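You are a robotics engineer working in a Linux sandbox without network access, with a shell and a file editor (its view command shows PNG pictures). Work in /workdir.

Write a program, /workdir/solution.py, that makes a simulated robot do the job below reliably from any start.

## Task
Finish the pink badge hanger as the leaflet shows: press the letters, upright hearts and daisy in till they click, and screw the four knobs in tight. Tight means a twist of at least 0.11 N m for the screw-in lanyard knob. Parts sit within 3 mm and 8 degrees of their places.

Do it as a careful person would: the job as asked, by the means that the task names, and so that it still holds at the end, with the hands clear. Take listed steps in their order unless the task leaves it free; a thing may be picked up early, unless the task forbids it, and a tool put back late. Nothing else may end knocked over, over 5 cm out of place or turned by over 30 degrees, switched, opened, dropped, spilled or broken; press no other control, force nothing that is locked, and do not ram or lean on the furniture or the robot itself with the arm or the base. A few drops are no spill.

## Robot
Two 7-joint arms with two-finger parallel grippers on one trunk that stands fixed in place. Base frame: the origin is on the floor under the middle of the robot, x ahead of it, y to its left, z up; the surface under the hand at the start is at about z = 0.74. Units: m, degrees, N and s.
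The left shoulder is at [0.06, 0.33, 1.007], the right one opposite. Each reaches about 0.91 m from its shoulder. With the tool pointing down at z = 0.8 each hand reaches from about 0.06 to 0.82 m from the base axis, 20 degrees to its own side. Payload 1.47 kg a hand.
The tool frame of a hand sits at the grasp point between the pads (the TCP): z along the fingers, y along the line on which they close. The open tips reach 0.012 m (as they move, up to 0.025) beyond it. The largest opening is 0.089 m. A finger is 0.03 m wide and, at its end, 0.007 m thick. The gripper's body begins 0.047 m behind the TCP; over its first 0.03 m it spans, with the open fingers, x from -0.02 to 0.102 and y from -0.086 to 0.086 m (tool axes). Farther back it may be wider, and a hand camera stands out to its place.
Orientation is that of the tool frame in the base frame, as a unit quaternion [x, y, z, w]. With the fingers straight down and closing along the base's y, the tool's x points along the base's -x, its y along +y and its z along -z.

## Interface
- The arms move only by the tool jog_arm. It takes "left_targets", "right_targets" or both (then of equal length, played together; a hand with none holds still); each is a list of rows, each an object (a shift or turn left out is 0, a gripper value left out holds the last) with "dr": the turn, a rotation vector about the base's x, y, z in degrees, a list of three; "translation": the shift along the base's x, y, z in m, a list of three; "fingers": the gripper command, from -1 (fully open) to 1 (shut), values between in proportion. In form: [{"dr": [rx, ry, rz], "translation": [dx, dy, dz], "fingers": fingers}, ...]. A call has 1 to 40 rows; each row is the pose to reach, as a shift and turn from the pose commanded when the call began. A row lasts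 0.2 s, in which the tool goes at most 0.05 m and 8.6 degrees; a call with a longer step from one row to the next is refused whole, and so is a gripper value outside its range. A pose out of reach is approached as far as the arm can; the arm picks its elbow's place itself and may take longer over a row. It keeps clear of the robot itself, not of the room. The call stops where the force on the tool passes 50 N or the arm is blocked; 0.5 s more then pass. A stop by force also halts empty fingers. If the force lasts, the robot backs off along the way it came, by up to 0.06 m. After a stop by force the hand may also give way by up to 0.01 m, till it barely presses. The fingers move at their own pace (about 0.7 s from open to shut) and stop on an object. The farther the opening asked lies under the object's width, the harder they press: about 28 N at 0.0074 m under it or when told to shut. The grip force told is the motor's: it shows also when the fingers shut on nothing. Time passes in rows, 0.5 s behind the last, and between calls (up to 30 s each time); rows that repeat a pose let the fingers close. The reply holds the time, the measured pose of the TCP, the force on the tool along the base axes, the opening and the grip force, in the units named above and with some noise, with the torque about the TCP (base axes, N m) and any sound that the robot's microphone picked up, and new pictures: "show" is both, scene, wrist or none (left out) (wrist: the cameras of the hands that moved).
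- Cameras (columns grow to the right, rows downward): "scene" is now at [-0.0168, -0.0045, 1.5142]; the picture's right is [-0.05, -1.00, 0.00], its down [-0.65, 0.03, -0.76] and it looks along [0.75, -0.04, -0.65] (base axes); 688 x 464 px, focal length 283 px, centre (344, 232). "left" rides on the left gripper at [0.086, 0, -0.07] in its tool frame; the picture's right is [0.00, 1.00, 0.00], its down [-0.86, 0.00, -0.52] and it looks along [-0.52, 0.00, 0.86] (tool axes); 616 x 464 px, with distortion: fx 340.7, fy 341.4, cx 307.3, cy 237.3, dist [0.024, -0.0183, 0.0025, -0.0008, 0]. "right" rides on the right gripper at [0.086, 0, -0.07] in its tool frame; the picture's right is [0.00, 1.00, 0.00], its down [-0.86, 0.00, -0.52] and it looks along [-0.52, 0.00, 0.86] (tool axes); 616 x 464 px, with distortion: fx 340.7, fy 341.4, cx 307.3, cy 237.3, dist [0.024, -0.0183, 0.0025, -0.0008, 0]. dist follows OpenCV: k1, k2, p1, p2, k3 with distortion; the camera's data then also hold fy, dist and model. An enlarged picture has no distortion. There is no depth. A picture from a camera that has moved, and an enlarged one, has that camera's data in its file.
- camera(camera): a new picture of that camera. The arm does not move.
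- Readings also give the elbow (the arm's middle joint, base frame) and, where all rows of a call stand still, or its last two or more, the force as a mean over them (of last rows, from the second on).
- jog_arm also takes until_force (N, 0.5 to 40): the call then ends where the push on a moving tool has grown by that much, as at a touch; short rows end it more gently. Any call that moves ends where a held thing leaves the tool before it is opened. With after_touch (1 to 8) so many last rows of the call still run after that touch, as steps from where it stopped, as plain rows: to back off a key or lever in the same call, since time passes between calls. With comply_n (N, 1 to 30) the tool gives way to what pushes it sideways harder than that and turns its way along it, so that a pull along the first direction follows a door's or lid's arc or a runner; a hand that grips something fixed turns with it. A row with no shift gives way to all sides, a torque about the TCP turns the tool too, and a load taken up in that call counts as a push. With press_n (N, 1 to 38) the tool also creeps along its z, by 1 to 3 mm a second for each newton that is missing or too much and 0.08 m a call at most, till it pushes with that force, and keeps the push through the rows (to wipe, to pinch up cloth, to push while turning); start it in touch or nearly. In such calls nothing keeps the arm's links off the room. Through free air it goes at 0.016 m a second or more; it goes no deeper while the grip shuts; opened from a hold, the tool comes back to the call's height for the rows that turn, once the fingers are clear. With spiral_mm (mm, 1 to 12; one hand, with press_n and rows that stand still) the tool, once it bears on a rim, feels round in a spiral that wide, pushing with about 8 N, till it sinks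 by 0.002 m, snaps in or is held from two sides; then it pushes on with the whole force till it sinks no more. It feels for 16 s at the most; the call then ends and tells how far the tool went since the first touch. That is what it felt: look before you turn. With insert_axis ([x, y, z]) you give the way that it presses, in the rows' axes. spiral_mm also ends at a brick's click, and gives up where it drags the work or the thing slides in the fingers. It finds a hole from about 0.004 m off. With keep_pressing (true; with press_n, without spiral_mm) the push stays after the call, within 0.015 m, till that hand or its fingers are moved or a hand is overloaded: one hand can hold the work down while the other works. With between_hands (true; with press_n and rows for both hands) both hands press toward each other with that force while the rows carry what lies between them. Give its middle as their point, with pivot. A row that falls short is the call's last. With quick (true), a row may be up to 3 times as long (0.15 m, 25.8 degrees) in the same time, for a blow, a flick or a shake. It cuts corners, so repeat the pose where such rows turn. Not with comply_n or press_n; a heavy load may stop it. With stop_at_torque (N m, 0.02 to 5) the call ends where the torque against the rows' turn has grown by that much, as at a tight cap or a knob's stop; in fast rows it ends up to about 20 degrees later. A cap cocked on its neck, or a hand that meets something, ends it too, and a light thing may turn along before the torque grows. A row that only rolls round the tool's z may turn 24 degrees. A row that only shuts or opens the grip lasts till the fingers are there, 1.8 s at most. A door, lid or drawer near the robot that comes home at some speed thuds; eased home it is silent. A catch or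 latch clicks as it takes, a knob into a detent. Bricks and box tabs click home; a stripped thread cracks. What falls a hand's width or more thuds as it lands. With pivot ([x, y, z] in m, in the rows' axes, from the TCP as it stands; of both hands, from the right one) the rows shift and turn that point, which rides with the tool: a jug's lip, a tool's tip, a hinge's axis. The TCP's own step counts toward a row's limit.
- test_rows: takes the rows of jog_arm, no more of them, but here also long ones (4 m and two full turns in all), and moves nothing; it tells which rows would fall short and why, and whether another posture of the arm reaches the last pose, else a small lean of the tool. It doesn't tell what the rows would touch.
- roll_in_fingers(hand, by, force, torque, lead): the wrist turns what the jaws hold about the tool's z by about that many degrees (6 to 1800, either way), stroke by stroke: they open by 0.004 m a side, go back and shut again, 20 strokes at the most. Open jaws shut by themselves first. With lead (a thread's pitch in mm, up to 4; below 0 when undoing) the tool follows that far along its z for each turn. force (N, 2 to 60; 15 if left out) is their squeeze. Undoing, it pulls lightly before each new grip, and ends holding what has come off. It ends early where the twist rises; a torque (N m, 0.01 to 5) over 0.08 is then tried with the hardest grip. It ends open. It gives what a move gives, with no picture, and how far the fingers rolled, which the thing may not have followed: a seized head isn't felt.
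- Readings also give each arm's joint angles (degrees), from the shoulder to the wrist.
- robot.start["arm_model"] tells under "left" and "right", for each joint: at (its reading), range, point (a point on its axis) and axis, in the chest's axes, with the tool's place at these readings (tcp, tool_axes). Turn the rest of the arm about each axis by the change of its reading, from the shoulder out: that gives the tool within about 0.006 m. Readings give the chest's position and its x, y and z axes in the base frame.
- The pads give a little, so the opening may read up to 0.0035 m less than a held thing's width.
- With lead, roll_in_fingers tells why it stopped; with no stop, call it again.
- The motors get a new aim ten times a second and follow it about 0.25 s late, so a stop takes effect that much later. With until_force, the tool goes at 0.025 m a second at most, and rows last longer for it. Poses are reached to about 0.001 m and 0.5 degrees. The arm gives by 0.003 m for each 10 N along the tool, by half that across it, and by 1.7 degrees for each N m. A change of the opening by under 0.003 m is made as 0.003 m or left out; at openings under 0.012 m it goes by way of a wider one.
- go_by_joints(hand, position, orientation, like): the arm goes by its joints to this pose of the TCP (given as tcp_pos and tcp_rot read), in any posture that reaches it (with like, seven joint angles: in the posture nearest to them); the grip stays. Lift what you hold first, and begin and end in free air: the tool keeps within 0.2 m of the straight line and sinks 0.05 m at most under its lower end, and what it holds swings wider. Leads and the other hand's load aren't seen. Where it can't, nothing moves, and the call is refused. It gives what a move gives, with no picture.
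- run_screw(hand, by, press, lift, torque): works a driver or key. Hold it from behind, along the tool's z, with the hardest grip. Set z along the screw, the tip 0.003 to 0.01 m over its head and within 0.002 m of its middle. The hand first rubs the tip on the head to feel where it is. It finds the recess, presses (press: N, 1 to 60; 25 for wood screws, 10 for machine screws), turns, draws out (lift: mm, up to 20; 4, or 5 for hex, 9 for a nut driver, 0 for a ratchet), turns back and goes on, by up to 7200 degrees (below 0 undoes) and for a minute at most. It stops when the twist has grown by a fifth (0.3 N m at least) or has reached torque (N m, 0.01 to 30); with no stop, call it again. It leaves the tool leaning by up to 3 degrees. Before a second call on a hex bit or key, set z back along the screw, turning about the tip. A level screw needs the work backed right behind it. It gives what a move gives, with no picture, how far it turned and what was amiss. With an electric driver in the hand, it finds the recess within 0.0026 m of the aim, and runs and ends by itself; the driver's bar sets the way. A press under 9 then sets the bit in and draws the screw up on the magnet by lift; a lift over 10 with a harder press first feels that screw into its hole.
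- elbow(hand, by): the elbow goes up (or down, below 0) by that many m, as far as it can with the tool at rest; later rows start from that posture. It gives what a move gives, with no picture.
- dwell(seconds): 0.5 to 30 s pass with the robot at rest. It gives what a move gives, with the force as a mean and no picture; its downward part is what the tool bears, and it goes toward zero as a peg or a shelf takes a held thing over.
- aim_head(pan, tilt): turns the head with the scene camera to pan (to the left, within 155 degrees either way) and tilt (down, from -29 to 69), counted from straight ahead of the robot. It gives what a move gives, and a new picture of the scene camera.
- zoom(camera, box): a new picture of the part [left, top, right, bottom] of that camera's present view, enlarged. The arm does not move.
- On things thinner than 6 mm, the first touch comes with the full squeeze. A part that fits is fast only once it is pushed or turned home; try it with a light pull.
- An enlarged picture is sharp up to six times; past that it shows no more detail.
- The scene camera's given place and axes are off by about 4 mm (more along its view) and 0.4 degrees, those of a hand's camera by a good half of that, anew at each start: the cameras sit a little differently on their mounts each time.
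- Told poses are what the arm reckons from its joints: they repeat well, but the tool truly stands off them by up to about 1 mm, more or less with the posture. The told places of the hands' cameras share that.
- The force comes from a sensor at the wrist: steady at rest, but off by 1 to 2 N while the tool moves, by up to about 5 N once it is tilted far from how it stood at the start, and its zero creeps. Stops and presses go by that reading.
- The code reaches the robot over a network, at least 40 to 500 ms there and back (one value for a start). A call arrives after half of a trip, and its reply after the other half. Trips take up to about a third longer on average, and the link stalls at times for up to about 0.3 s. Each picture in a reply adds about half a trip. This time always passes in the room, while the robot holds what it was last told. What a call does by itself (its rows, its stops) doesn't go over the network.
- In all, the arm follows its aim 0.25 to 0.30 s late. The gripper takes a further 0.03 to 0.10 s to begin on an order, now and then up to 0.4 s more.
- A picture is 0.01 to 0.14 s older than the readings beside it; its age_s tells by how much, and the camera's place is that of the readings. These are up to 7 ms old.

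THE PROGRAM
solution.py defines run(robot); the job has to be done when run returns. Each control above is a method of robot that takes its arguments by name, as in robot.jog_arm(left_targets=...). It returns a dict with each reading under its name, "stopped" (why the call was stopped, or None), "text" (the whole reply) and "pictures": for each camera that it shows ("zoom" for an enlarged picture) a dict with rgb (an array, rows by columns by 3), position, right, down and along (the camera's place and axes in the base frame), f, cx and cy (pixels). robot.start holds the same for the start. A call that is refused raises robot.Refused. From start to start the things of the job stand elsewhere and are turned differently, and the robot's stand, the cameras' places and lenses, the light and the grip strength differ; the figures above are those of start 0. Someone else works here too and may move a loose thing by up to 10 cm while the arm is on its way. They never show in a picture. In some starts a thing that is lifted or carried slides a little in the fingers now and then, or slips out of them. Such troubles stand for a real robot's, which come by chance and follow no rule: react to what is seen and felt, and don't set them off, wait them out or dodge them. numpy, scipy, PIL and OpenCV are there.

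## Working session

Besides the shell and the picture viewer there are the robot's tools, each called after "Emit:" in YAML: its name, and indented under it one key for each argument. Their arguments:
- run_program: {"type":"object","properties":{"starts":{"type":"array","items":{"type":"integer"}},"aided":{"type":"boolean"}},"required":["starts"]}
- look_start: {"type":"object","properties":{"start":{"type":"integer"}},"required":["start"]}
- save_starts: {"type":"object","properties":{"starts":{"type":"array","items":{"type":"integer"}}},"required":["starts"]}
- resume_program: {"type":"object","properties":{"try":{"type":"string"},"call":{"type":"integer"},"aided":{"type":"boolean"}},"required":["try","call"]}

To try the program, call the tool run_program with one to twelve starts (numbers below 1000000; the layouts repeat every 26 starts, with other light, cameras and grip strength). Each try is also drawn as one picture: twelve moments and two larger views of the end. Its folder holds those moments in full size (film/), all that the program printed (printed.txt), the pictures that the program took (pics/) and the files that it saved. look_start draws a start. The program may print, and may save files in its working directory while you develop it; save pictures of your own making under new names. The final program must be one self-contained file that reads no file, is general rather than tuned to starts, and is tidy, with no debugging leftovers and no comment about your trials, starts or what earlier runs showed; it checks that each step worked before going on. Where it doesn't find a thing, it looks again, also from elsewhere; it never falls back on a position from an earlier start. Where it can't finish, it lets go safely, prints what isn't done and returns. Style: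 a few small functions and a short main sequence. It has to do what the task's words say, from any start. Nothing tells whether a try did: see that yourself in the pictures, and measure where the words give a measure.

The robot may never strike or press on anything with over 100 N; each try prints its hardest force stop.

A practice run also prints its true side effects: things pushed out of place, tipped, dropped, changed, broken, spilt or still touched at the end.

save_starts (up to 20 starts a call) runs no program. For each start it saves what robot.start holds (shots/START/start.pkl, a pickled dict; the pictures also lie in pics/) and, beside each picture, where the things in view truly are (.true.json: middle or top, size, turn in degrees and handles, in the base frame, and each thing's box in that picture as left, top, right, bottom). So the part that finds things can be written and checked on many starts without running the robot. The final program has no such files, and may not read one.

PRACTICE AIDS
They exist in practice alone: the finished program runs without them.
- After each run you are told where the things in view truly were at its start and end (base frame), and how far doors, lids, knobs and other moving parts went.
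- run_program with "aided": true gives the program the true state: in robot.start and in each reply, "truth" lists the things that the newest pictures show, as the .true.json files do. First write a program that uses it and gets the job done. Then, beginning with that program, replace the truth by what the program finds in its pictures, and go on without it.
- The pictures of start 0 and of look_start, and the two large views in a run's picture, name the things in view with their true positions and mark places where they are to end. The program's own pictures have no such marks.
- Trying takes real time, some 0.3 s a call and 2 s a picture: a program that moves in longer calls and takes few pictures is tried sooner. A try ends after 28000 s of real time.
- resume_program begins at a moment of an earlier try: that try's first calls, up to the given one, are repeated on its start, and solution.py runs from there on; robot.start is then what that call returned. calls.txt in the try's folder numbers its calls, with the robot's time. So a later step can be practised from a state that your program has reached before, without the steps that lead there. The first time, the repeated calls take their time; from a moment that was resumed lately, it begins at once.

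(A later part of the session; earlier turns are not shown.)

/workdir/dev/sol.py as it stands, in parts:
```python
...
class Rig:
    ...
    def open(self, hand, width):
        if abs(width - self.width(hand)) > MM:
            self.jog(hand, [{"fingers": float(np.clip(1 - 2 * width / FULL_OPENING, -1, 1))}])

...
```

```bash
cd /workdir/dev; cat tip.py; cat > tip2.py <<'E'
import re,glob,sys,numpy as np
rows=[]
for f in sorted(glob.glob('../runs/0%s_*/log.txt'%(sys.argv[1] if len(sys.argv)>1 else '1[5-9]'))):
    L=open(f).read().split('\n'); stop=None
    for i,l in enumerate(L):
        m=re.search(r'best stop table ([\d.]+) \[(.*)\] ([-\d.]+)',l)
        if m: stop=(np.array(m[2].split(),float),float(m[3]))
        m=re.search(r'MOVE (\w+) (\w+) to table pick z \[(.*)\] put z \[(.*)\] w ([\d.]+)',l)
        if m:
            res=None; at=None
            for k in L[i+1:]:
                if 'MOVE' in k or 'TROUBLE' in k: break
                n=re.search(r'inspect \w+ \w+ \[(.*?)\]',k)
                if n and at is None: at=np.array(n[1].split(),float)
                n=re.search(r'found (\w+) .* \[(.*)\] tilt ([\d.]+)',k)
                if n: res=(np.array(n[2].split(),float),float(n[3]))
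            if res and at is not None: rows.append((m[1],float(m[5]),round(np.degrees(np.arccos(stop[1]))),res[1],np.linalg.norm(res[0][:2]-at[:2]*1000),at[2],m[4],f[8:20]))
for r in sorted(rows): print('%-6s w %4.1f want %3d got %5.1f moved %3.0f z %.2f put %s %s'%r)
E
python tip2.py | grep -v knob
```

```text
from fake import *
import re,collections
out=collections.defaultdict(list)
for f in sorted(glob.glob('/workdir/runs/01[56]_*/log.txt')):
    want=None;last=None
    L=open(f).read().split('\n')
    for i,l in enumerate(L):
        m=re.search(r'best stop table \S+ \[.*?\] (\S+)',l)
        if m: t=round(np.degrees(np.arccos(float(m[1]))))
        m=re.search(r'MOVE (\w+) \w+ to table',l)
        if m: want=(m[1],t); last=None
        elif want and '  found' in l: last=float(re.search(r'tilt (\S+)',l)[1])
        elif want and last is not None and ('best stop' in l or 'TROUBLE' in l): out[want].append(int(last)); want=None
for k in sorted(out): print(k,out[k])
for k in ['A','S','G','daisy','heart']:
    S=shape_of(k); c=S.corner+np.argwhere(S.solid).mean(0)*S.CELL; P=S.points-c; print(k,c/MM)
    H=lambda a,t:np.max(-(turn(2,a*DEG)@turn(1,t*DEG)@UP)@P.T)/MM
    for a in {'A':(0,90,114,135,180),'S':(0,45,90,135),'G':(0,180,-135),'daisy':(0,22),'heart':(0,47,90,120,180)}[k]: print('  ',a,np.array([H(a,t) for t in range(15,95,5)]).round(1))
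A      w 22.0 want  45 got  16.0 moved  90 z 0.77 put -0.64 -0.54 -0.54 017_start83/
A      w 22.0 want  45 got  16.5 moved  51 z 0.77 put -0.61  0.5  -0.61 017_start81/
A      w 22.0 want  45 got  62.5 moved   6 z 0.76 put -0.34 -0.66 -0.66 017_start101
A      w 22.0 want  45 got  89.9 moved  17 z 0.77 put -0.7   0.17 -0.7  017_start83/
A      w 22.0 want  45 got  90.1 moved  48 z 0.77 put -0.7  -0.17 -0.7  017_start101
A      w 22.0 want  45 got 179.3 moved  39 z 0.77 put -0.5  -0.61 -0.61 017_start83/
A      w 22.0 want  45 got 179.7 moved  24 z 0.77 put -0.54  0.64 -0.54 017_start83/
A      w 22.3 want  45 got  63.1 moved   9 z 0.77 put -0.7   0.17 -0.7  016_start57/
A      w 22.3 want  45 got  89.0 moved  15 z 0.76 put -0.17  0.7  -0.7  016_start55/
A      w 22.3 want  45 got  89.6 moved   7 z 0.76 put  0.    0.71 -0.71 016_start55/
A      w 22.3 want  45 got  89.6 moved  16 z 0.76 put -0.    0.71 -0.71 016_start55/
A      w 22.3 want  45 got  89.6 moved  15 z 0.76 put  0.    0.71 -0.71 016_start55/
A      w 22.3 want  45 got  89.9 moved  13 z 0.76 put -0.71 -0.   -0.71 016_start55/
A      w 22.3 want  45 got  89.9 moved  14 z 0.77 put -0.61  0.5  -0.61 016_start57/
A      w 22.3 want  45 got  89.9 moved  15 z 0.76 put -0.   -0.71 -0.71 016_start57/
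A      w 22.3 want  45 got  90.0 moved  15 z 0.76 put -0.66  0.34 -0.66 016_start55/
A      w 22.3 want  45 got  90.0 moved  14 z 0.77 put -0.   -0.71 -0.71 016_start57/
A      w 22.3 want  45 got  90.1 moved  17 z 0.76 put -0.34 -0.66 -0.66 016_start57/
A      w 22.3 want  45 got  90.1 moved  14 z 0.76 put  0.17  0.7  -0.7  016_start55/
A      w 22.3 want  45 got  90.2 moved   8 z 0.76 put -0.34 -0.66 -0.66 016_start55/
A      w 22.3 want  45 got  90.3 moved  16 z 0.76 put -0.34 -0.66 -0.66 016_start55/
A      w 22.3 want  45 got  90.4 moved  14 z 0.76 put  0.   -0.71 -0.71 016_start55/
A      w 22.3 want  45 got  90.4 moved  61 z 0.77 put -0.71 -0.   -0.71 016_start55/
A      w 22.3 want  45 got  90.6 moved  13 z 0.77 put -0.34 -0.66 -0.66 016_start55/
A      w 22.3 want  45 got  90.7 moved  15 z 0.76 put -0.17 -0.7  -0.7  016_start55/
A      w 22.3 want  45 got  91.0 moved  14 z 0.76 put  0.   -0.71 -0.71 016_start55/
A      w 49.4 want  14 got  15.6 moved   5 z 0.75 put  0.26  0.   -0.97 016_start54/
A      w 49.4 want  16 got  16.0 moved   5 z 0.75 put  0.27  0.   -0.96 017_start80/
A      w 49.4 want  90 got  30.3 moved  41 z 0.78 put -0.   -0.64 -0.77 016_start75/
A      w 49.4 want  90 got  90.0 moved   2 z 0.78 put  0.    0.5  -0.87 017_start83/
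A      w 56.2 want  45 got  15.9 moved  26 z 0.77 put  0.36  0.86 -0.37 015_start49/
A      w 56.2 want  45 got 178.9 moved  11 z 0.77 put -0.29  0.57 -0.77 017_start101
A      w 56.2 want  90 got  90.0 moved   6 z 0.77 put -0.5   0.02 -0.87 017_start101
A      w 56.2 want  90 got  90.1 moved   8 z 0.77 put  0.02 -0.5  -0.87 017_start83/
B      w 56.8 want  16 got  16.7 moved   1 z 0.75 put -0.62 -0.3  -0.72 015_start51/
E      w 51.6 want  16 got  17.2 moved   1 z 0.75 put -0.46  0.   -0.89 017_start92/
E      w 51.6 want  16 got  17.5 moved   0 z 0.75 put -0.45  0.   -0.89 015_start40/
E      w 60.8 want  16 got  16.9 moved   1 z 0.75 put  0.39  0.27 -0.88 015_start58/
G      w 51.4 want  23 got  23.6 moved   3 z 0.76 put  0.    0.3  -0.95 016_start73/
G      w 52.5 want  23 got  22.4 moved   2 z 0.76 put  0.29  0.41 -0.86 016_start65/
S      w 51.3 want  90 got  90.4 moved   3 z 0.76 put  0.07 -0.64 -0.76 016_start57/
S      w 51.4 want  90 got  89.5 moved   2 z 0.76 put -0.03 -0.64 -0.77 017_start87/
S      w 51.4 want  90 got  89.9 moved   2 z 0.76 put -0.03 -0.64 -0.77 015_start51/
S      w 51.4 want  90 got  89.9 moved   5 z 0.76 put -0.03 -0.64 -0.77 017_start83/
daisy  w 30.2 want  33 got  34.0 moved   1 z 0.76 put -0.23  0.   -0.97 016_start63/
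daisy  w 30.2 want  90 got  89.9 moved   3 z 0.76 put  0.5   0.   -0.87 015_start46/
daisy  w 30.2 want  90 got  90.0 moved   3 z 0.76 put  0.    0.64 -0.77 017_start98/
heart  w 22.0 want  90 got  90.0 moved   5 z 0.76 put  0.73 -0.42 -0.54 017_start92/
heart  w 22.0 want  90 got  90.0 moved   0 z 0.75 put -0. -0. -1. 017_start88/
heart  w 22.3 want  45 got  50.4 moved   8 z 0.76 put -0.71  0.   -0.71 015_start40/
heart  w 22.3 want  45 got  90.2 moved  13 z 0.76 put -0.7  -0.09 -0.7  015_start36/
heart  w 22.3 want  90 got  88.2 moved   3 z 0.75 put  0.11 -0.06 -0.99 016_start63/
heart  w 22.3 want  90 got  89.5 moved   1 z 0.75 put -0. -0. -1. 016_start62/
heart  w 26.0 want  45 got  50.1 moved   2 z 0.75 put -0.71 -0.   -0.71 015_start46/
heart  w 26.0 want  45 got  50.7 moved   2 z 0.75 put -0.71 -0.   -0.71 015_start56/
heart  w 26.0 want  45 got  50.9 moved   3 z 0.75 put -0.71 -0.   -0.71 015_start50/
heart  w 26.0 want  45 got  52.2 moved   9 z 0.76 put -0.78  0.12 -0.61 015_start49/
heart  w 26.0 want  45 got  87.5 moved  14 z 0.75 put -0.    0.71 -0.71 015_start27/
heart  w 26.0 want  45 got  87.8 moved  12 z 0.75 put -0.    0.57 -0.82 015_start27/
heart  w 26.0 want  45 got  88.1 moved  10 z 0.75 put -0.    0.71 -0.71 015_start27/
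heart  w 26.0 want  45 got  88.2 moved  10 z 0.75 put -0.    0.71 -0.71 015_start27/
heart  w 26.0 want  45 got  88.3 moved  12 z 0.75 put -0.    0.71 -0.71 015_start27/
heart  w 26.0 want  45 got  88.4 moved  10 z 0.75 put  0.57  0.   -0.82 015_start27/
heart  w 26.0 want  45 got  88.4 moved  10 z 0.75 put -0.71 -0.   -0.71 015_start36/
heart  w 26.0 want  45 got  88.8 moved   9 z 0.75 put  0.57  0.   -0.82 015_start27/
heart  w 26.0 want  45 got  88.8 moved  10 z 0.75 put -0.71 -0.   -0.71 015_start36/
heart  w 26.0 want  45 got  88.9 moved  12 z 0.75 put -0.    0.71 -0.71 015_start27/
heart  w 26.0 want  45 got  89.0 moved  12 z 0.75 put  0.   -0.57 -0.82 015_start36/
heart  w 26.0 want  45 got  89.4 moved   9 z 0.75 put  0.57  0.   -0.82 015_start27/
heart  w 26.0 want  45 got  89.7 moved  11 z 0.75 put  0.   -0.57 -0.82 015_start36/
heart  w 26.0 want  45 got  89.8 moved  10 z 0.75 put  0.57  0.   -0.82 015_start27/
heart  w 26.0 want  45 got  89.8 moved  11 z 0.75 put -0.71 -0.   -0.71 015_start27/
heart  w 26.0 want  45 got  89.8 moved  11 z 0.75 put -0.71 -0.   -0.71 015_start27/
heart  w 26.0 want  45 got  89.8 moved  10 z 0.75 put -0.71 -0.   -0.71 015_start27/
heart  w 26.0 want  45 got  89.8 moved  11 z 0.75 put -0.71 -0.   -0.71 015_start27/
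heart  w 26.0 want  45 got  89.8 moved  10 z 0.75 put -0.71 -0.   -0.71 015_start27/
heart  w 26.0 want  45 got  89.8 moved  11 z 0.75 put -0.71 -0.   -0.71 015_start27/
heart  w 26.0 want  45 got  89.8 moved  10 z 0.75 put -0.71 -0.   -0.71 015_start27/
heart  w 26.0 want  45 got  89.9 moved  10 z 0.75 put -0.71 -0.   -0.71 015_start27/
heart  w 26.0 want  45 got  89.9 moved  10 z 0.75 put -0.71 -0.   -0.71 015_start36/
heart  w 26.0 want  45 got  89.9 moved  11 z 0.75 put -0.71 -0.   -0.71 015_start27/
heart  w 26.0 want  45 got  89.9 moved  11 z 0.75 put -0.71 -0.   -0.71 015_start27/
heart  w 26.0 want  45 got  89.9 moved   9 z 0.75 put -0.71 -0.   -0.71 015_start36/
heart  w 26.0 want  45 got  90.0 moved  10 z 0.75 put -0.71 -0.   -0.71 015_start36/
heart  w 26.0 want  45 got  90.0 moved  10 z 0.75 put -0.71 -0.   -0.71 015_start36/
heart  w 26.0 want  45 got  90.0 moved  12 z 0.75 put -0.71 -0.   -0.71 015_start36/
heart  w 26.0 want  45 got  90.0 moved  12 z 0.75 put -0.71 -0.   -0.71 015_start36/
heart  w 26.0 want  45 got  90.0 moved  12 z 0.75 put -0.71 -0.   -0.71 015_start36/
heart  w 26.0 want  45 got  90.0 moved  12 z 0.75 put -0.71 -0.   -0.71 015_start36/
heart  w 26.0 want  45 got  90.0 moved  10 z 0.75 put -0.71 -0.   -0.71 015_start36/
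heart  w 26.0 want  45 got  90.0 moved  12 z 0.75 put -0.71 -0.   -0.71 015_start36/
heart  w 26.0 want  45 got  90.0 moved  11 z 0.75 put -0.71 -0.   -0.71 015_start36/
heart  w 26.0 want  45 got  90.1 moved  11 z 0.75 put -0.71 -0.   -0.71 015_start36/
heart  w 26.0 want  45 got  90.1 moved  10 z 0.75 put -0.71 -0.   -0.71 015_start36/
heart  w 26.0 want  45 got  90.1 moved  10 z 0.75 put -0.71 -0.   -0.71 015_start50/
heart  w 26.0 want  45 got  90.1 moved  11 z 0.75 put -0.71 -0.   -0.71 015_start36/
heart  w 26.0 want  45 got  90.1 moved   9 z 0.75 put -0.71 -0.   -0.71 015_start36/
heart  w 26.0 want  45 got  90.1 moved  10 z 0.75 put -0.71 -0.   -0.71 015_start27/
heart  w 26.0 want  45 got  90.2 moved  10 z 0.75 put -0.71 -0.   -0.71 015_start36/
heart  w 26.0 want  45 got  90.2 moved   9 z 0.75 put -0.71 -0.   -0.71 015_start50/
heart  w 26.0 want  45 got  90.2 moved  12 z 0.75 put -0.71 -0.   -0.71 015_start36/
heart  w 26.0 want  45 got  90.2 moved  10 z 0.75 put -0.71 -0.   -0.71 015_start36/
heart  w 26.0 want  45 got  90.2 moved  11 z 0.75 put -0.71 -0.   -0.71 015_start36/
heart  w 26.0 want  45 got  90.2 moved   9 z 0.75 put -0.82 -0.   -0.57 015_start50/
heart  w 26.0 want  45 got  90.2 moved  15 z 0.75 put -0.71 -0.   -0.71 015_start36/
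heart  w 26.0 want  45 got  90.2 moved  10 z 0.75 put -0.71 -0.   -0.71 015_start36/
heart  w 26.0 want  45 got  90.3 moved   9 z 0.75 put -0.71 -0.   -0.71 015_start36/
heart  w 26.0 want  45 got  90.3 moved  10 z 0.75 put -0.71 -0.   -0.71 015_start50/
heart  w 26.0 want  45 got  90.3 moved   9 z 0.75 put -0.71 -0.   -0.71 015_start36/
heart  w 26.0 want  45 got  90.3 moved  12 z 0.75 put -0.71 -0.   -0.71 015_start50/
heart  w 26.0 want  45 got  90.3 moved  10 z 0.75 put -0.    0.71 -0.71 015_start27/
heart  w 26.0 want  45 got  90.4 moved  15 z 0.75 put -0.71 -0.   -0.71 015_start27/
heart  w 26.0 want  45 got  90.4 moved  12 z 0.75 put -0.    0.71 -0.71 015_start27/
heart  w 26.0 want  45 got  90.4 moved   9 z 0.75 put -0.    0.71 -0.71 015_start27/
heart  w 26.0 want  45 got  90.5 moved   9 z 0.75 put -0.71 -0.   -0.71 015_start36/
heart  w 26.0 want  45 got  90.5 moved  11 z 0.75 put -0.71 -0.   -0.71 015_start56/
heart  w 26.0 want  45 got  90.5 moved  10 z 0.75 put -0.71 -0.   -0.71 015_start27/
heart  w 26.0 want  45 got  90.5 moved   9 z 0.75 put -0.71 -0.   -0.71 015_start46/
heart  w 26.0 want  45 got  90.5 moved  10 z 0.75 put -0.    0.57 -0.82 015_start27/
heart  w 26.0 want  45 got  90.6 moved  11 z 0.75 put -0.71 -0.   -0.71 015_start27/
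heart  w 26.0 want  45 got  90.9 moved  10 z 0.75 put -0.71 -0.   -0.71 015_start50/
heart  w 26.0 want  45 got  90.9 moved  11 z 0.75 put -0.    0.71 -0.71 015_start27/
heart  w 26.0 want  45 got  91.2 moved  13 z 0.75 put -0.    0.71 -0.71 015_start27/
heart  w 26.0 want  45 got  91.4 moved  10 z 0.75 put -0.71 -0.   -0.71 015_start36/
heart  w 26.0 want  45 got  91.5 moved   9 z 0.75 put -0.71 -0.   -0.71 015_start50/
heart  w 26.0 want  45 got  91.8 moved  10 z 0.75 put -0.71 -0.   -0.71 015_start36/
heart  w 26.0 want  45 got  92.1 moved   9 z 0.76 put  0.   -0.71 -0.71 015_start27/
heart  w 26.0 want  90 got  88.1 moved   2 z 0.75 put -0.02  0.04 -1.   016_start62/
heart  w 26.0 want  90 got  88.5 moved   2 z 0.75 put  0.04  0.02 -1.   016_start57/
heart  w 26.0 want  90 got  88.5 moved   3 z 0.75 put  0.02  0.04 -1.   016_start65/
heart  w 26.0 want  90 got  89.2 moved   3 z 0.75 put  0.04  0.02 -1.   016_start73/
heart  w 26.0 want  90 got  89.2 moved   3 z 0.75 put  0.12 -0.13 -0.98 016_start53/
heart  w 26.0 want  90 got  89.5 moved   5 z 0.76 put  0.28 -0.41 -0.87 017_start89/
heart  w 26.0 want  90 got  89.5 moved   4 z 0.76 put -0.5  -0.04 -0.87 015_start27/
heart  w 26.0 want  90 got  89.6 moved   0 z 0.75 put  0.02  0.04 -1.   017_start83/
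heart  w 26.0 want  90 got  89.9 moved   5 z 0.76 put  0.29 -0.57 -0.77 016_start82/
heart  w 26.0 want  90 got  89.9 moved   6 z 0.76 put  0.35  0.54 -0.77 017_start89/
heart  w 26.0 want  90 got  90.0 moved   2 z 0.75 put  0.12 -0.13 -0.98 017_start79/
heart  w 26.0 want  90 got  90.0 moved   2 z 0.75 put  0.02 -0.04 -1.   017_start87/
heart  w 26.0 want  90 got  90.2 moved   7 z 0.76 put -0.41 -0.65 -0.64 017_start97/
heart  w 26.0 want  90 got  90.6 moved   4 z 0.76 put -0.03 -0.64 -0.77 015_start56/
heart  w 26.0 want  90 got  90.6 moved   4 z 0.76 put -0.45  0.22 -0.87 017_start79/
heart  w 26.0 want  90 got  92.3 moved   6 z 0.76 put  0.35  0.54 -0.77 016_start63/
heart  w 26.0 want  90 got  92.4 moved   5 z 0.76 put -0.45  0.22 -0.87 016_start53/
heart  w 26.0 want  90 got 178.6 moved  21 z 0.76 put  0.41 -0.65 -0.64 017_start89/
heart  w 28.6 want  90 got  90.1 moved   3 z 0.75 put -0.21 -0.37 -0.91 017_start87/
heart  w 29.6 want  38 got  37.8 moved   1 z 0.76 put -0.67  0.   -0.75 015_start71/
heart  w 29.6 want  38 got  38.7 moved   2 z 0.75 put -0.58 -0.33 -0.75 016_start82/
heart  w 29.6 want  38 got  39.1 moved   2 z 0.76 put -0.67  0.   -0.75 015_start46/
heart  w 29.6 want  38 got  39.4 moved   1 z 0.75 put  0.32  0.18 -0.93 016_start48/
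heart  w 29.6 want  38 got  39.5 moved   2 z 0.75 put -0.79  0.   -0.62 016_start55/
heart  w 29.6 want  38 got  40.0 moved   3 z 0.76 put -0.76  0.44 -0.47 016_start54/
heart  w 29.6 want  38 got  40.0 moved   2 z 0.76 put -0.12 -0.07 -0.99 016_start54/
heart  w 29.6 want  38 got  40.0 moved   0 z 0.75 put -0.67  0.   -0.75 015_start56/
heart  w 29.6 want  38 got  40.7 moved   2 z 0.75 put -0.68 -0.39 -0.62 016_start62/
heart  w 29.6 want  38 got  90.0 moved  10 z 0.75 put -0.68 -0.39 -0.62 016_start62/
heart  w 29.6 want  39 got  39.4 moved   8 z 0.75 put -0.67  0.39 -0.63 017_start81/
heart  w 29.6 want  39 got  39.5 moved   2 z 0.76 put -0.14 -0.08 -0.99 017_start80/
heart  w 29.6 want  39 got  39.6 moved   4 z 0.75 put -0.67 -0.38 -0.63 017_start97/
heart  w 29.6 want  39 got  39.9 moved   2 z 0.76 put  0.31  0.18 -0.93 017_start100
heart  w 29.6 want  39 got  39.9 moved   2 z 0.75 put -0.67 -0.38 -0.63 017_start88/
heart  w 29.6 want  39 got  40.1 moved   2 z 0.76 put -0.67 -0.38 -0.63 017_start80/
heart  w 29.6 want  39 got  90.0 moved  13 z 0.76 put -0.75  0.44 -0.49 017_start80/
heart  w 29.6 want  90 got  40.4 moved  15 z 0.76 put  0.56 -0.32 -0.77 016_start63/
heart  w 29.6 want  90 got  88.4 moved   2 z 0.75 put  0.25  0.43 -0.87 016_start82/
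heart  w 29.6 want  90 got  89.7 moved   1 z 0.75 put -0.34  0.   -0.94 015_start56/
```

```bash
cd /workdir/dev; cat > ins2.py <<'E'
import re,glob,sys,numpy as np,collections
out=collections.defaultdict(list)
for f in sorted(glob.glob('../runs/0%s_*/log.txt'%sys.argv[1])):
    L=open(f).read().split('\n'); kind=None; cur=None
    for l in L:
        m=re.search(r'MOVE (\w+) (\w+) to \w+ pick z \[(.*)\] put z \[(.*)\]',l)
        if m: kind=m[1] if m[1] in('knob','heart','daisy') else 'letter'; put=float(m[4].split()[2])
        if re.search(r'  holes \[',l): cur=[f[12:20],'%.2f'%put,re.search(r'\[[^\]]*\]$',l)[0]]; out[kind].append(cur)
        m=re.search(r'  (touch|pushed|spiral) \[(.*?)\]',l)
        if m and cur is not None: cur.append(m[1][0]+'%.1f'%float(m[2].split()[2]))
for k,v in out.items():
    print(k,len(v),'first time:',sum(len(c)==4 for c in v))
    for c in v:
        if len(c)>4: print('   ',*c)
E
python ins2.py 17
```

```text
letter 71 first time: 46
    start100 -1.00 [-0.64  0.94 -0.66] t8.1 s1.6
    start100 -0.98 [-0.74  0.17 -0.38] t7.8 s1.6
    start100 -1.00 [ 0.26  0.79 -0.32] t7.7 s1.2
    start100 -1.00 [-0.13  0.37 -0.01] t7.4 s1.4
    start101 -0.94 [0.55 0.15 1.07] t8.0 s-1.3
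    start79/ -1.00 [-0.07  0.04 -1.26] t7.7 s1.5
    start79/ -1.00 [-0.1  -1.78  1.46] t8.1 s1.3
    start79/ -0.77 [ 0.21 -0.22  1.02] t7.6 s1.5
    start80/ -1.00 [-0.36 -0.1  -0.1 ] t7.6 s-1.7
    start81/ -0.98 [ 0.62 -0.04  0.53] t7.4 s0.8
    start81/ -1.00 [-1.61  0.89 -0.62] t8.4 s2.2
    start81/ -0.98 [-1.32 -0.91 -0.46] t7.5 s1.0
    start83/ -1.00 [0.61 0.66 0.15] t5.0 p2.0
    start87/ -0.98 [ 0.09 -0.77 -0.12] t8.0 s1.2
    start88/ -0.87 [ 0.72  1.65 -0.25] t8.0 s1.3
    start88/ -0.98 [0.12 0.32 0.37] t8.3 s2.0
    start88/ -1.00 [ 0.41 -0.58  0.4 ] t7.7 s1.4
    start89/ -1.00 [ 2.05  0.94 -0.38] t7.6 s0.5
    start89/ -1.00 [ 1.    0.78 -1.31] t5.5 p1.4
    start92/ -1.00 [ 0.94 -0.93 -0.41] t7.7 s1.4
    start97/ -1.00 [-1.61 -0.15 -0.53] t8.4 s1.6
    start97/ -1.00 [-1.23 -0.96 -0.73] t7.5 s1.5
    start97/ -0.98 [-0.82  0.14 -0.49] t7.7 s1.3
    start98/ -1.00 [ 1.11 -0.66  0.77] t8.0 s1.9
    start98/ -0.94 [ 0.1  -0.71  0.41] t8.6 s2.2
heart 31 first time: 18
    start101 -0.98 [-0.79  1.66 -0.84] t7.7 s0.8
    start79/ -0.87 [-1.17 -0.98  0.7 ] t10.0 s3.4
    start79/ -1.00 [-0.97  0.24  1.17] t7.6 s1.1
    start81/ -0.98 [0.63 0.49 0.35] t7.2 s-0.7
    start81/ -1.00 [-2.21  1.59  0.42] t7.3 s1.0
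    start83/ -0.98 [-0.34  1.21  0.06] t7.7 s1.0
    start88/ -0.94 [0.6  0.74 0.19] t8.8 s1.0
    start89/ -0.87 [ 1.56  0.91 -0.86] t7.2 s4.5
    start92/ -0.34 [-0.55  0.92  0.34] t8.0 s1.1
    start92/ -0.94 [-0.56 -0.08  0.54] t8.0 s1.1
    start92/ -0.94 [ 1.63 -0.32  0.09] t7.8 s1.1
    start97/ -0.87 [-0.8  -0.47 -0.35] t8.2 s4.5
    start97/ -0.87 [ 0.03  2.45 -0.73] t8.2 s1.7
daisy 12 first time: 10
    start101 -0.77 [-0.87  1.2  -0.31] t7.3 s1.2
    start79/ -0.98 [ 0.04  0.52 -1.36] t7.5 s1.9
knob 50 first time: 46
    start101 -0.87 [-1.24  2.17 -0.95] t8.2 t8.1 t9.5 t9.2 t9.3 t9.3 t6.5
    start79/ -0.77 [-0.28 -3.1   0.28] t9.0 t10.0 t10.0 t9.6 t7.2
    start83/ -0.64 [-1.14  0.14 -0.17] t8.0 t8.9 t6.0
    start98/ -0.94 [ 0.59 -2.12 -0.34] t8.6 t9.2 t8.4 t6.8
```

```bash
cd /workdir; sed -n 349,390p runs/017_start101/log.txt | cut -c1-170; echo; awk -F'[][ ]' '$2>=505 && $2<=535' runs/017_start98/log.txt | cut -c1-200
```

```text
[761 2036s] MOVE knob right to place pick z [ 0.33  0.52 -0.79] put z [ 0.    0.77 -0.64] w 25.00
[767 2051s]   see knob right share 0.82 moved [-1.25 -0.99  0.4 ] [0.1  0.02 0.02] k174
[770 2057s]   shut -0.20 [0.1, 0.6, -0.7] off [-0.69  0.06  0.08]
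[771 2060s]   held 0.68 shift [-0.37 -0.74  0.31] turn [-0.47 -0.56 -0.58] k175
[777 2074s]   held 0.68 shift [2.27 3.31 5.59] turn [-5.03 19.49 -5.87] k176
[777 2074s]   best stop place 1.41 [ 0.52 -0.16  0.77] 1.00
[783 2086s]   held 0.73 shift [0.29 0.21 0.09] turn [ 0.43 -0.4   0.36] k177
[783 2086s]   holes shown 3 2 nearest [0, 56] k178 k179
[783 2086s]   holes [-0.36 -1.06  0.06]
[785 2092s]   touch [-0.13 -0.76  3.86]
[786 2094s]   held 0.71 shift [-0.12 -0.11  0.09] turn [ 0.23 -0.21  0.18] k180
[792 2106s]   held 0.72 shift [ 0.02 -0.07  0.11] turn [0.87 0.7  0.43] k181
[792 2106s]   holes shown 3 2 nearest [0, 56] k182 k183
[792 2106s]   holes [-0.34 -1.08  0.23]
[794 2112s]   touch [0.48 0.38 3.1 ]
[795 2114s]   held 0.74 shift [-0.15 -0.2   0.08] turn [0.15 0.35 0.07] k184
[795 2114s]   best stop table 20.69 [0.37 0.14 0.75] 0.12
[796 2122s] refused go_by_joints it found no way there; nothing moved [ -45.42  -13.84  102.96  134.16 -134.19    8.72  -23.  ] [-73.   17.9  83.2 130.9  19.8  40.5 -78.3
[797 2124s] refused go_by_joints it found no way there; nothing moved [ -45.42  -13.84  102.96  134.16 -134.19    8.72  -23.  ] [-55.4   3.1  89.6 132.2 -58.1  25.7 -50.3
[809 2148s] inspect knob right [0.35 0.12 0.76] k185 [-0.36]
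[811 2151s]   found knob merit 105.02 rival 20.50 share 0.95 [358.79 123.31 752.48] tilt 82.90 k186
[814 2157s]   found knob merit 80.81 rival 0 share 0.87 [358.75 123.36 752.4 ] tilt 83.19 k187
[814 2157s]   best stop place 9.88 [ 0.52 -0.16  0.77] 1.00
[814 2157s] MOVE knob right to place pick z [ 0.25 -0.29 -0.92] put z [ 0.    0.94 -0.34] w 25.00
[819 2168s]   see knob right share 0.76 moved [-0.41 -1.65  1.39] [-0.08  0.06 -0.13] k188
[822 2174s]   shut -0.20 [-0.2, 0.8, -0.9] off [-0.15  0.32  0.34]
[823 2177s]   held 0.68 shift [-0.71  0.48 -0.71] turn [0.17 0.29 0.42] k189
[831 2196s]   held 0.57 shift [ 0.07 -0.42 -0.62] turn [-0.02  0.1  -0.12] k190
[831 2196s]   holes shown 2 3 nearest [56, 0] k191 k192
[831 2196s]   holes [-0.45 -1.93  0.29]
[833 2201s]   touch [-0.33  0.5   5.59]
[835 2205s]   see knob right share 0.57 moved [ 0.19 -0.24  0.01] [-0.2   0.15 -0.01] k193
[835 2205s]   seat? [-0.68 -1.68  5.92] lean 0.14 twist 0.41
[841 2215s]   see knob right share 0.61 moved [0.35 0.56 0.86] [-0.02 -0.02 -0.03] k194
[841 2215s]   seat? [-0.33 -1.13  6.77] lean 0.15 twist 0.39
[844 2221s]   knob gripped 24.30 [-1.0, 0.4, -0.1]
[845 2285s]   rolled 1080.00 None [0.2, 1.0, -0.9] None
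[846 2348s]   rolled 1030.00 None [0.3, 0.9, -0.7] None
[847 2370s]   rolled 31.00 the twist at the wrist rose to the torque asked for [0.2, 1.1, -0.9] None
[848 2381s]   rolled 1.00 the twist at the wrist rose to the torque asked for [0.3, 0.9, -1.3] None
[855 2394s]   fingertips at [-0.14 -0.42 -0.57] right
[856 2395s] === DONE knob

[506 1476s]   fingertips at [ 0.18  0.08 -0.26] right
[507 1478s] === DONE knob
[507 1478s]   best stop table 14.47 [0.33 0.02 0.75] 0.12
[507 1478s] MOVE knob right to table pick z [ 0.12 -0.03 -0.99] put z [ 0.15 -0.02 -0.99] w 52.50
[511 1492s]   see knob right share 0.97 moved [-0.27 -0.82  1.3 ] [ 0.24 -0.13  0.06] k121
[514 1500s]   shut -0.10 [-1.3, 0.8, -0.1] off [-0.14  0.08 -0.19]
[515 1502s]   held 0.87 shift [-0.15  0.69 -1.02] turn [-0.25 -0.18 -0.04] k122
[527 1525s] inspect knob right [0.35 0.   0.75] k123 [-0.33]
[529 1528s]   found knob merit 102.64 rival 17.67 share 0.88 [340.37  -2.51 752.83] tilt 83.11 k124
[532 1534s]   found knob merit 104.94 rival 0 share 0.81 [340.27  -2.46 752.42] tilt 83.03 k125
[532 1534s]   best stop table 18.01 [0.33 0.14 0.75] 0.12
[532 1534s] MOVE knob right to table pick z [ 0.08  0.1  -0.99] put z [ 0.08 -0.08 -0.99] w 25.00
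```

```bash
cd /workdir/dev; cat > idn.py <<'E'
import re,glob,sys,numpy as np,collections
out=collections.defaultdict(list)
for f in sorted(glob.glob('../runs/0%s_*/log.txt'%sys.argv[1])):
    L=open(f).read().split('\n'); seq=[]
    for l in L+['x']:
        m=re.search(r'found (\w+) merit (\S+) rival (\S+) share (\S+) .* tilt (\S+) (k\d+)',l)
        if m: seq.append((m[1],float(m[2]),float(m[3]),float(m[4]),float(m[5]),m[6],f[8:20]))
        elif 'refused' not in l and 'bent' not in l and seq:
            if len(seq)>1: out[seq[-1][0] if len(seq[-1][0])>1 else 'letter'].append(seq[-1]+(len(seq),))
            seq=[]
for k,v in out.items():
    print(k,len(v),'share pct',np.percentile([x[3] for x in v],[1,5,10,50]).round(2),'views',collections.Counter(x[-1] for x in v))
    for x in sorted(v,key=lambda x:x[3])[:9]: print('   ',x)
E
python idn.py 1[67]
```

```text
daisy 28 share pct [0.6  0.64 0.69 0.83] views Counter({2: 27, 3: 1})
    ('daisy', 21.94, 5.79, 0.59, 2.41, 'k009', '016_start63/', 2)
    ('daisy', 57.72, 37.83, 0.63, 33.95, 'k080', '016_start63/', 2)
    ('daisy', 38.03, 23.74, 0.65, 1.45, 'k011', '017_start88/', 2)
    ('daisy', 30.49, 17.04, 0.71, 34.61, 'k020', '016_start82/', 2)
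    ('daisy', 73.4, 50.57, 0.72, 89.32, 'k005', '016_start48/', 2)
    ('daisy', 64.41, 36.24, 0.72, 34.14, 'k008', '016_start75/', 2)
    ('daisy', 49.3, 34.59, 0.74, 1.52, 'k011', '016_start55/', 2)
    ('daisy', 32.87, 20.71, 0.75, 4.49, 'k017', '016_start65/', 2)
    ('daisy', 48.45, 33.79, 0.75, 1.46, 'k005', '016_start90/', 2)
letter 212 share pct [0.47 0.61 0.63 0.82] views Counter({2: 196, 3: 13, 9: 1, 6: 1, 5: 1})
    ('D', -22.9, 0.0, 0.45, 65.79, 'k039', '016_start55/', 9)
    ('B', 39.59, 0.0, 0.46, 24.09, 'k011', '016_start54/', 2)
    ('E', 28.05, 0.0, 0.47, 34.56, 'k012', '016_start63/', 2)
    ('E', 41.71, 2.36, 0.49, 34.8, 'k090', '016_start63/', 2)
    ('A', 38.45, 20.55, 0.54, 90.02, 'k093', '016_start55/', 3)
    ('A', 38.19, 25.08, 0.54, 89.92, 'k103', '016_start55/', 2)
    ('B', 62.95, 0.0, 0.56, 24.53, 'k011', '017_start80/', 2)
    ('A', 44.56, 18.75, 0.58, 89.63, 'k108', '016_start55/', 2)
    ('A', 30.73, 18.68, 0.58, 89.89, 'k050', '016_start75/', 3)
heart 97 share pct [0.48 0.6  0.63 0.87] views Counter({2: 92, 3: 3, 6: 1, 4: 1})
    ('heart', -3.8, 0.0, 0.28, 92.26, 'k109', '016_start63/', 6)
    ('heart', 28.11, 11.73, 0.49, 89.15, 'k093', '016_start73/', 2)
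    ('heart', 46.19, 30.06, 0.58, 178.69, 'k005', '016_start53/', 2)
    ('heart', 20.58, 9.74, 0.58, 92.09, 'k088', '016_start73/', 2)
    ('heart', 32.58, 10.75, 0.6, 39.46, 'k097', '016_start48/', 2)
    ('heart', 49.9, 34.73, 0.6, 178.56, 'k006', '016_start63/', 3)
    ('heart', 29.9, 18.35, 0.61, 89.09, 'k118', '016_start63/', 4)
    ('heart', 28.67, 17.87, 0.61, 39.69, 'k038', '016_start75/', 2)
    ('heart', 42.54, 18.52, 0.62, 89.24, 'k099', '016_start53/', 2)
knob 133 share pct [0.19 0.36 0.59 0.8 ] views Counter({2: 125, 3: 7, 4: 1})
    ('knob', -43.66, 0.0, 0.16, 11.94, 'k157', '016_start63/', 2)
    ('knob', -33.51, 0.0, 0.19, 8.4, 'k159', '017_start87/', 3)
    ('knob', -22.0, 0.0, 0.2, 9.75, 'k155', '017_start87/', 2)
    ('knob', -35.86, 0.0, 0.21, 13.91, 'k036', '017_start87/', 3)
    ('knob', -41.2, 0.0, 0.21, 175.04, 'k048', '017_start87/', 2)
    ('knob', -34.03, 0.0, 0.22, 24.53, 'k052', '017_start87/', 3)
    ('knob', -30.09, 0.0, 0.26, 173.96, 'k045', '017_start87/', 2)
    ('knob', 17.97, 0.0, 0.43, 83.28, 'k154', '016_start63/', 4)
    ('knob', 17.59, 0.0, 0.46, 83.23, 'k022', '016_start63/', 2)
```

```bash
cd /workdir/dev; cat ev1.py | head -60; cat kv.py; cat ed.py; cat fake.py | head -150
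```

```text
from ds import *
from mos import mosaic
starts=[int(a) for a in sys.argv[1:]] or S007
rng=np.random.default_rng(0); bad=[];lab=[];out={};t0=time.time();n=0;errs=[];gaps=[]
for s,i,t,V in dataset(starts):
    k=kind_of(t['name']); kinds=LETTERS if k in LETTERS else (k,)
    p=np.array(t['centre'])+rng.normal(0,0.004,3)+[0,0,0.003]
    r=recognise(rough_parts(kinds,V[0],p,10),V[:1])
    r=recognise([f.part for f in r[:4]]+rough_parts(kinds,V[1],middle(r[0].part) if r[0].share>.6 else p,8),V); n+=1
    m,sh,(S,T)=r[0]; kk=S.kind
    e=(bbox_centre(S,T)-t['centre'])*1000; dt=tilt(T)-t['tilt']
    gap=m-max([x.merit for x in r if differs(x.part,r[0].part,5*MM,.2)]+[0]); errs.append(np.r_[e,dt,sh]); gaps.append(gap)
    if kk!=k or norm(e)>4 or abs(dt)>3 or sh<0.65 or gap<8:
        print(s,i,k,kk,'err',e.round(1),'tilt',t['tilt'],round(tilt(T),1),'merit %.0f share %.2f gap %.0f'%(m,sh,gap))
errs=np.array(errs); print(n,(time.time()-t0)/n,'s each; median',np.median(errs,0),'mad',np.median(abs(errs-np.median(errs,0)),0),np.percentile(gaps,[5,10,25,50]))
"""kv.py rundir cols w k001 k002 ... -> v/m.png with fitted parts drawn"""
import sys,glob,pickle
from ds import *
from mos import mosaic
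def kload(f):
    d=pickle.load(open(f,'rb')); v=View.__new__(View); v.__dict__.update(d); v.cache={}; v.rgb=cv2.imdecode(d['jpg'],1)[:,:,::-1].copy(); return v
if __name__=='__main__':
    cols,w=int(sys.argv[1]),int(sys.argv[2]); ims=[];lab=[]
    for a in sys.argv[3:]:
        if '_start' in a: run=a; continue
        for f in sorted(glob.glob(f'/workdir/runs/{run}/k{a}*.pkl')):
            v=kload(f); ims.append(draw(v,getattr(v,'parts',[]))); lab.append(run[9:]+' '+f.split('/')[-1][1:-4])
    mosaic(ims[:30],'/workdir/v/m.png',cols,w,lab)
def sub(p,*pairs):
    p='/workdir/src/'+p; s=open(p).read()
    for a,b in pairs:
        assert s.count(a)==1,(p,a,s.count(a))
        s=s.replace(a,b)
    open(p,'w').write(s)
"""kinematic stand-in for the robot: runs the real planning/travel code against a known layout"""
import sys,glob,pickle,time,collections,io,contextlib
import sol
from ds import *
LOG=[]
def lognote(*a): LOG.append(' '.join('%.2f'%x if isinstance(x,(float,np.floating)) else str(x) for x in a))
sol.note=lognote; sol.trace=lambda *a:None; sol.keep=lambda *a,**k:''; sol.dump=lambda *a,**k:None
def track(hand,q,T):
    for _ in range(30):
        Ts=forward(hand,q+np.vstack([np.zeros(7),1e-5*np.eye(7)]))[0]
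        e=np.r_[T[:3,3]-Ts[0,:3,3],0.3*rotvec(T[:3,:3]@Ts[0,:3,:3].T)]
        if norm(e)<1e-5: break
        J=np.c_[(Ts[1:,:3,3]-Ts[0,:3,3]),0.3*rotvec(Ts[1:,:3,:3]@Ts[0,:3,:3].T)].T/1e-5
        q=np.clip(q+J.T@np.linalg.solve(J@J.T+1e-5*np.eye(6),e),*LIMITS)
    return q,norm(e)
class FakeRig(Rig):
    def __init__(s,q):
        s.q=dict(q); s.w=dict.fromkeys(SIDE,FULL_OPENING); s.load=dict.fromkeys(SIDE,NOTHING); s.parked=set(); s.heard=''; s.state=collections.defaultdict(float); s.calls=0; s.grab=0.02; s.short=0
    def tool(s,h): return forward(h,s.q[h])[0]
    def joints(s,h): return s.q[h]
    def width(s,h): return s.w[h]
    def view(s,*a): return None
    def call(s,control,**a):
        s.calls+=1
        if control=='go_by_joints': s.q[a['hand']]=np.array(a['like'])*DEG
        elif control=='jog_arm':
            h='left' if 'left_targets' in a else 'right'; T=s.tool(h)
            for r in a[h+'_targets']:
                if 'fingers' in r: s.w[h]=FULL_OPENING*(1-r['fingers'])/2 if r['fingers']<1 else s.grab
                if 'dr' in r:
                    s.q[h],e=track(h,s.q[h],pose(Rotation.from_rotvec(np.array(r['dr'])*DEG).as_matrix()@T[:3,:3],T[:3,3]+r['translation']))
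                    if e>0.002: s.short+=1; lognote('SHORT',e,s.q[h]/DEG); return 'fell short'
        return None
def rests(shape):
    centre=shape.corner+np.argwhere(shape.solid).mean(0)*shape.CELL; hull=ConvexHull(shape.points-centre); corners=hull.points[hull.vertices]
    nudges=np.vstack([turn(2,np.arange(16)*np.pi/8)@turn(1,l*DEG)@UP for l in (3,6,10)]); ups=[]
    for *d,level in hull.equations[np.argsort(-hull.equations[:,3])]:
        u=-np.array(d)
        if (corners@facing(u)@-nudges.T).max(0).min()>-level*(1 if shape.rings else 0.99) and all(np.max(shape.twins[:,:3,:3]@u@v)<0.97 for v in ups): ups.append(u)
    return ups
rests=lru_cache(None)(rests)
def drop_on(room,part):
    return Part(part.shape,shifted(part.pose,-room.above(outline(part)).min()*UP))
def settle(part,room):
    up=part.pose[2,:3]; ups=[t[:3,:3]@u for u in rests(part.shape) for t in part.shape.twins]
    if up[2]>0.6 and part.shape.rings: ups=[u for u in ups if u[2]>0.6]
    u=max(ups,key=lambda u:u@up); w=part.pose[:3,:3]@u; ax=np.cross(w,UP); R=Rotation.from_rotvec(unit(ax)*np.arccos(np.clip(w[2],-1,1))).as_matrix()@part.pose[:3,:3]
    return drop_on(room,Part(part.shape,pose(R,middle(part)-R@part.shape.centre)))
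class FakeBench(Bench):
    def __init__(s,rig,board,parts): s.rig,s.board,s.loose,s.fixed=rig,board,list(parts),[]; s.loose=[s.grounded(p) for p in parts]; s.furnish(); s.left=None; s.gone=[]
    def forget(s,part): Bench.forget(s,part); s.gone=[part]
    def survey(s): s.rig.park(*SIDE)
    def sweep(s,p): pass
    def inspect(s,family,point):
        h=s.rig.look_at(SIDE,point,CLOSE_UP); a=RANDOM.uniform(0,6.3); s.rig.look_at([h],point,CLOSE_UP,np.array([.7*np.cos(a),.7*np.sin(a),-1]))
        if s.left is not None: p=settle(s.left,s.rig.room); s.left=None; s.record(p); return p
        return None if any(norm(middle(p)-point)<0.01 for p in s.gone) else True
_let_go,_pick=sol.let_go,sol.pick
def let_go(bench,hand,held):
    p=_let_go(bench,hand,held); bench.left=p if p.pose[0,3]<0.47 else None; return p
def pick(bench,part,hand,grip,width): bench.rig.grab=width; lognote('PICK',part.shape.kind,middle(part),int(tilt(part.pose))); return _pick(bench,part,hand,grip,width)
def insert(bench,hand,held,place,views): bench.rig.shift(hand,-0.022*UP); return True
def feel(rig,place,part):
    rig.grab=0
    try: return _feel(rig,place,part)
    except Lost: return next(iter(set(SIDE)-rig.parked)),0
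_feel=sol.feel_top
def press_home(rig,place,part,clicks): feel(rig,place,part); return True
def screw_home(bench,place,knob): bench.rig.grab=0.025; h,held=sol.grip_knob(bench.rig,place,knob); _let_go(bench,h,held); feel(bench.rig,place,knob)
sol.let_go,sol.pick,sol.insert,sol.press_home,sol.screw_home=let_go,pick,insert,press_home,screw_home
sol.look_down=lambda rig,hand,part,in_hole=False:part
sol.see_held=lambda rig,hand,held:(held,True)
_drag=sol.push
def drag(bench,part):
    bench.rig.grab=0; ins=bench.inspect
    def inspect(family,point):
        bench.furnish(); bench.left=Part(part.shape,shifted(part.pose,point-middle(part))); return ins(family,point)
    bench.inspect=inspect
    try: _drag(bench,part)
    finally: del bench.inspect
sol.push=drag
def parked_q(room):
    q={}
    for h in SIDE:
        Q,c=postures(h,pose(turn(2,SIDE[h]*np.pi/2)@turn(0,np.pi),[0.33,0.43 if h=='left' else room.wall+0.25,1.0]),room,1,0); q[h]=Q[c.argmin()]
    return q
def play(board,parts,look=True):
    LOG.clear(); rig=FakeRig(parked_q(Room(board,parts))); bench=FakeBench(rig,board,parts); failed=[]
    for p in sorted(parts,key=lambda p:-p.pose[1,3]) if look else []:
        try: bench.inspect(p.shape.family,middle(p))
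        except Trouble as e: lognote('TROUBLE look',e,middle(p))
    with contextlib.redirect_stdout(io.StringIO()):
        for place in bench.places():
            if not any(p.shape is place.shape for p in bench.loose): continue
            if install(bench,place): bench.record(place,fixed=True)
            else: failed.append(place.shape.kind)
    return failed,rig
def layouts():
    return pickle.load(open('/workdir/dev/layouts.pickle','rb'))
if __name__=='__main__':
    sol.MOST_TRIES=6; L=layouts()
    for s in (map(int,sys.argv[1:]) if sys.argv[1:] else sorted(L)):
        t=time.time(); board,parts=L[s]; failed,rig=play(board,[Part(shape_of(k),T) for k,T in parts])
        print(s,'parts',len(parts),'failed',failed,'moves',sum(l.startswith('MOVE') for l in LOG),'calls',rig.calls,'short',rig.short,'%.0fs'%(time.time()-t),dict(collections.Counter(l[8:70] for l in LOG if l.startswith('TROUBLE'))),flush=True)
        open('/tmp/fake%d.log'%s,'w').write('\n'.join(LOG))
```

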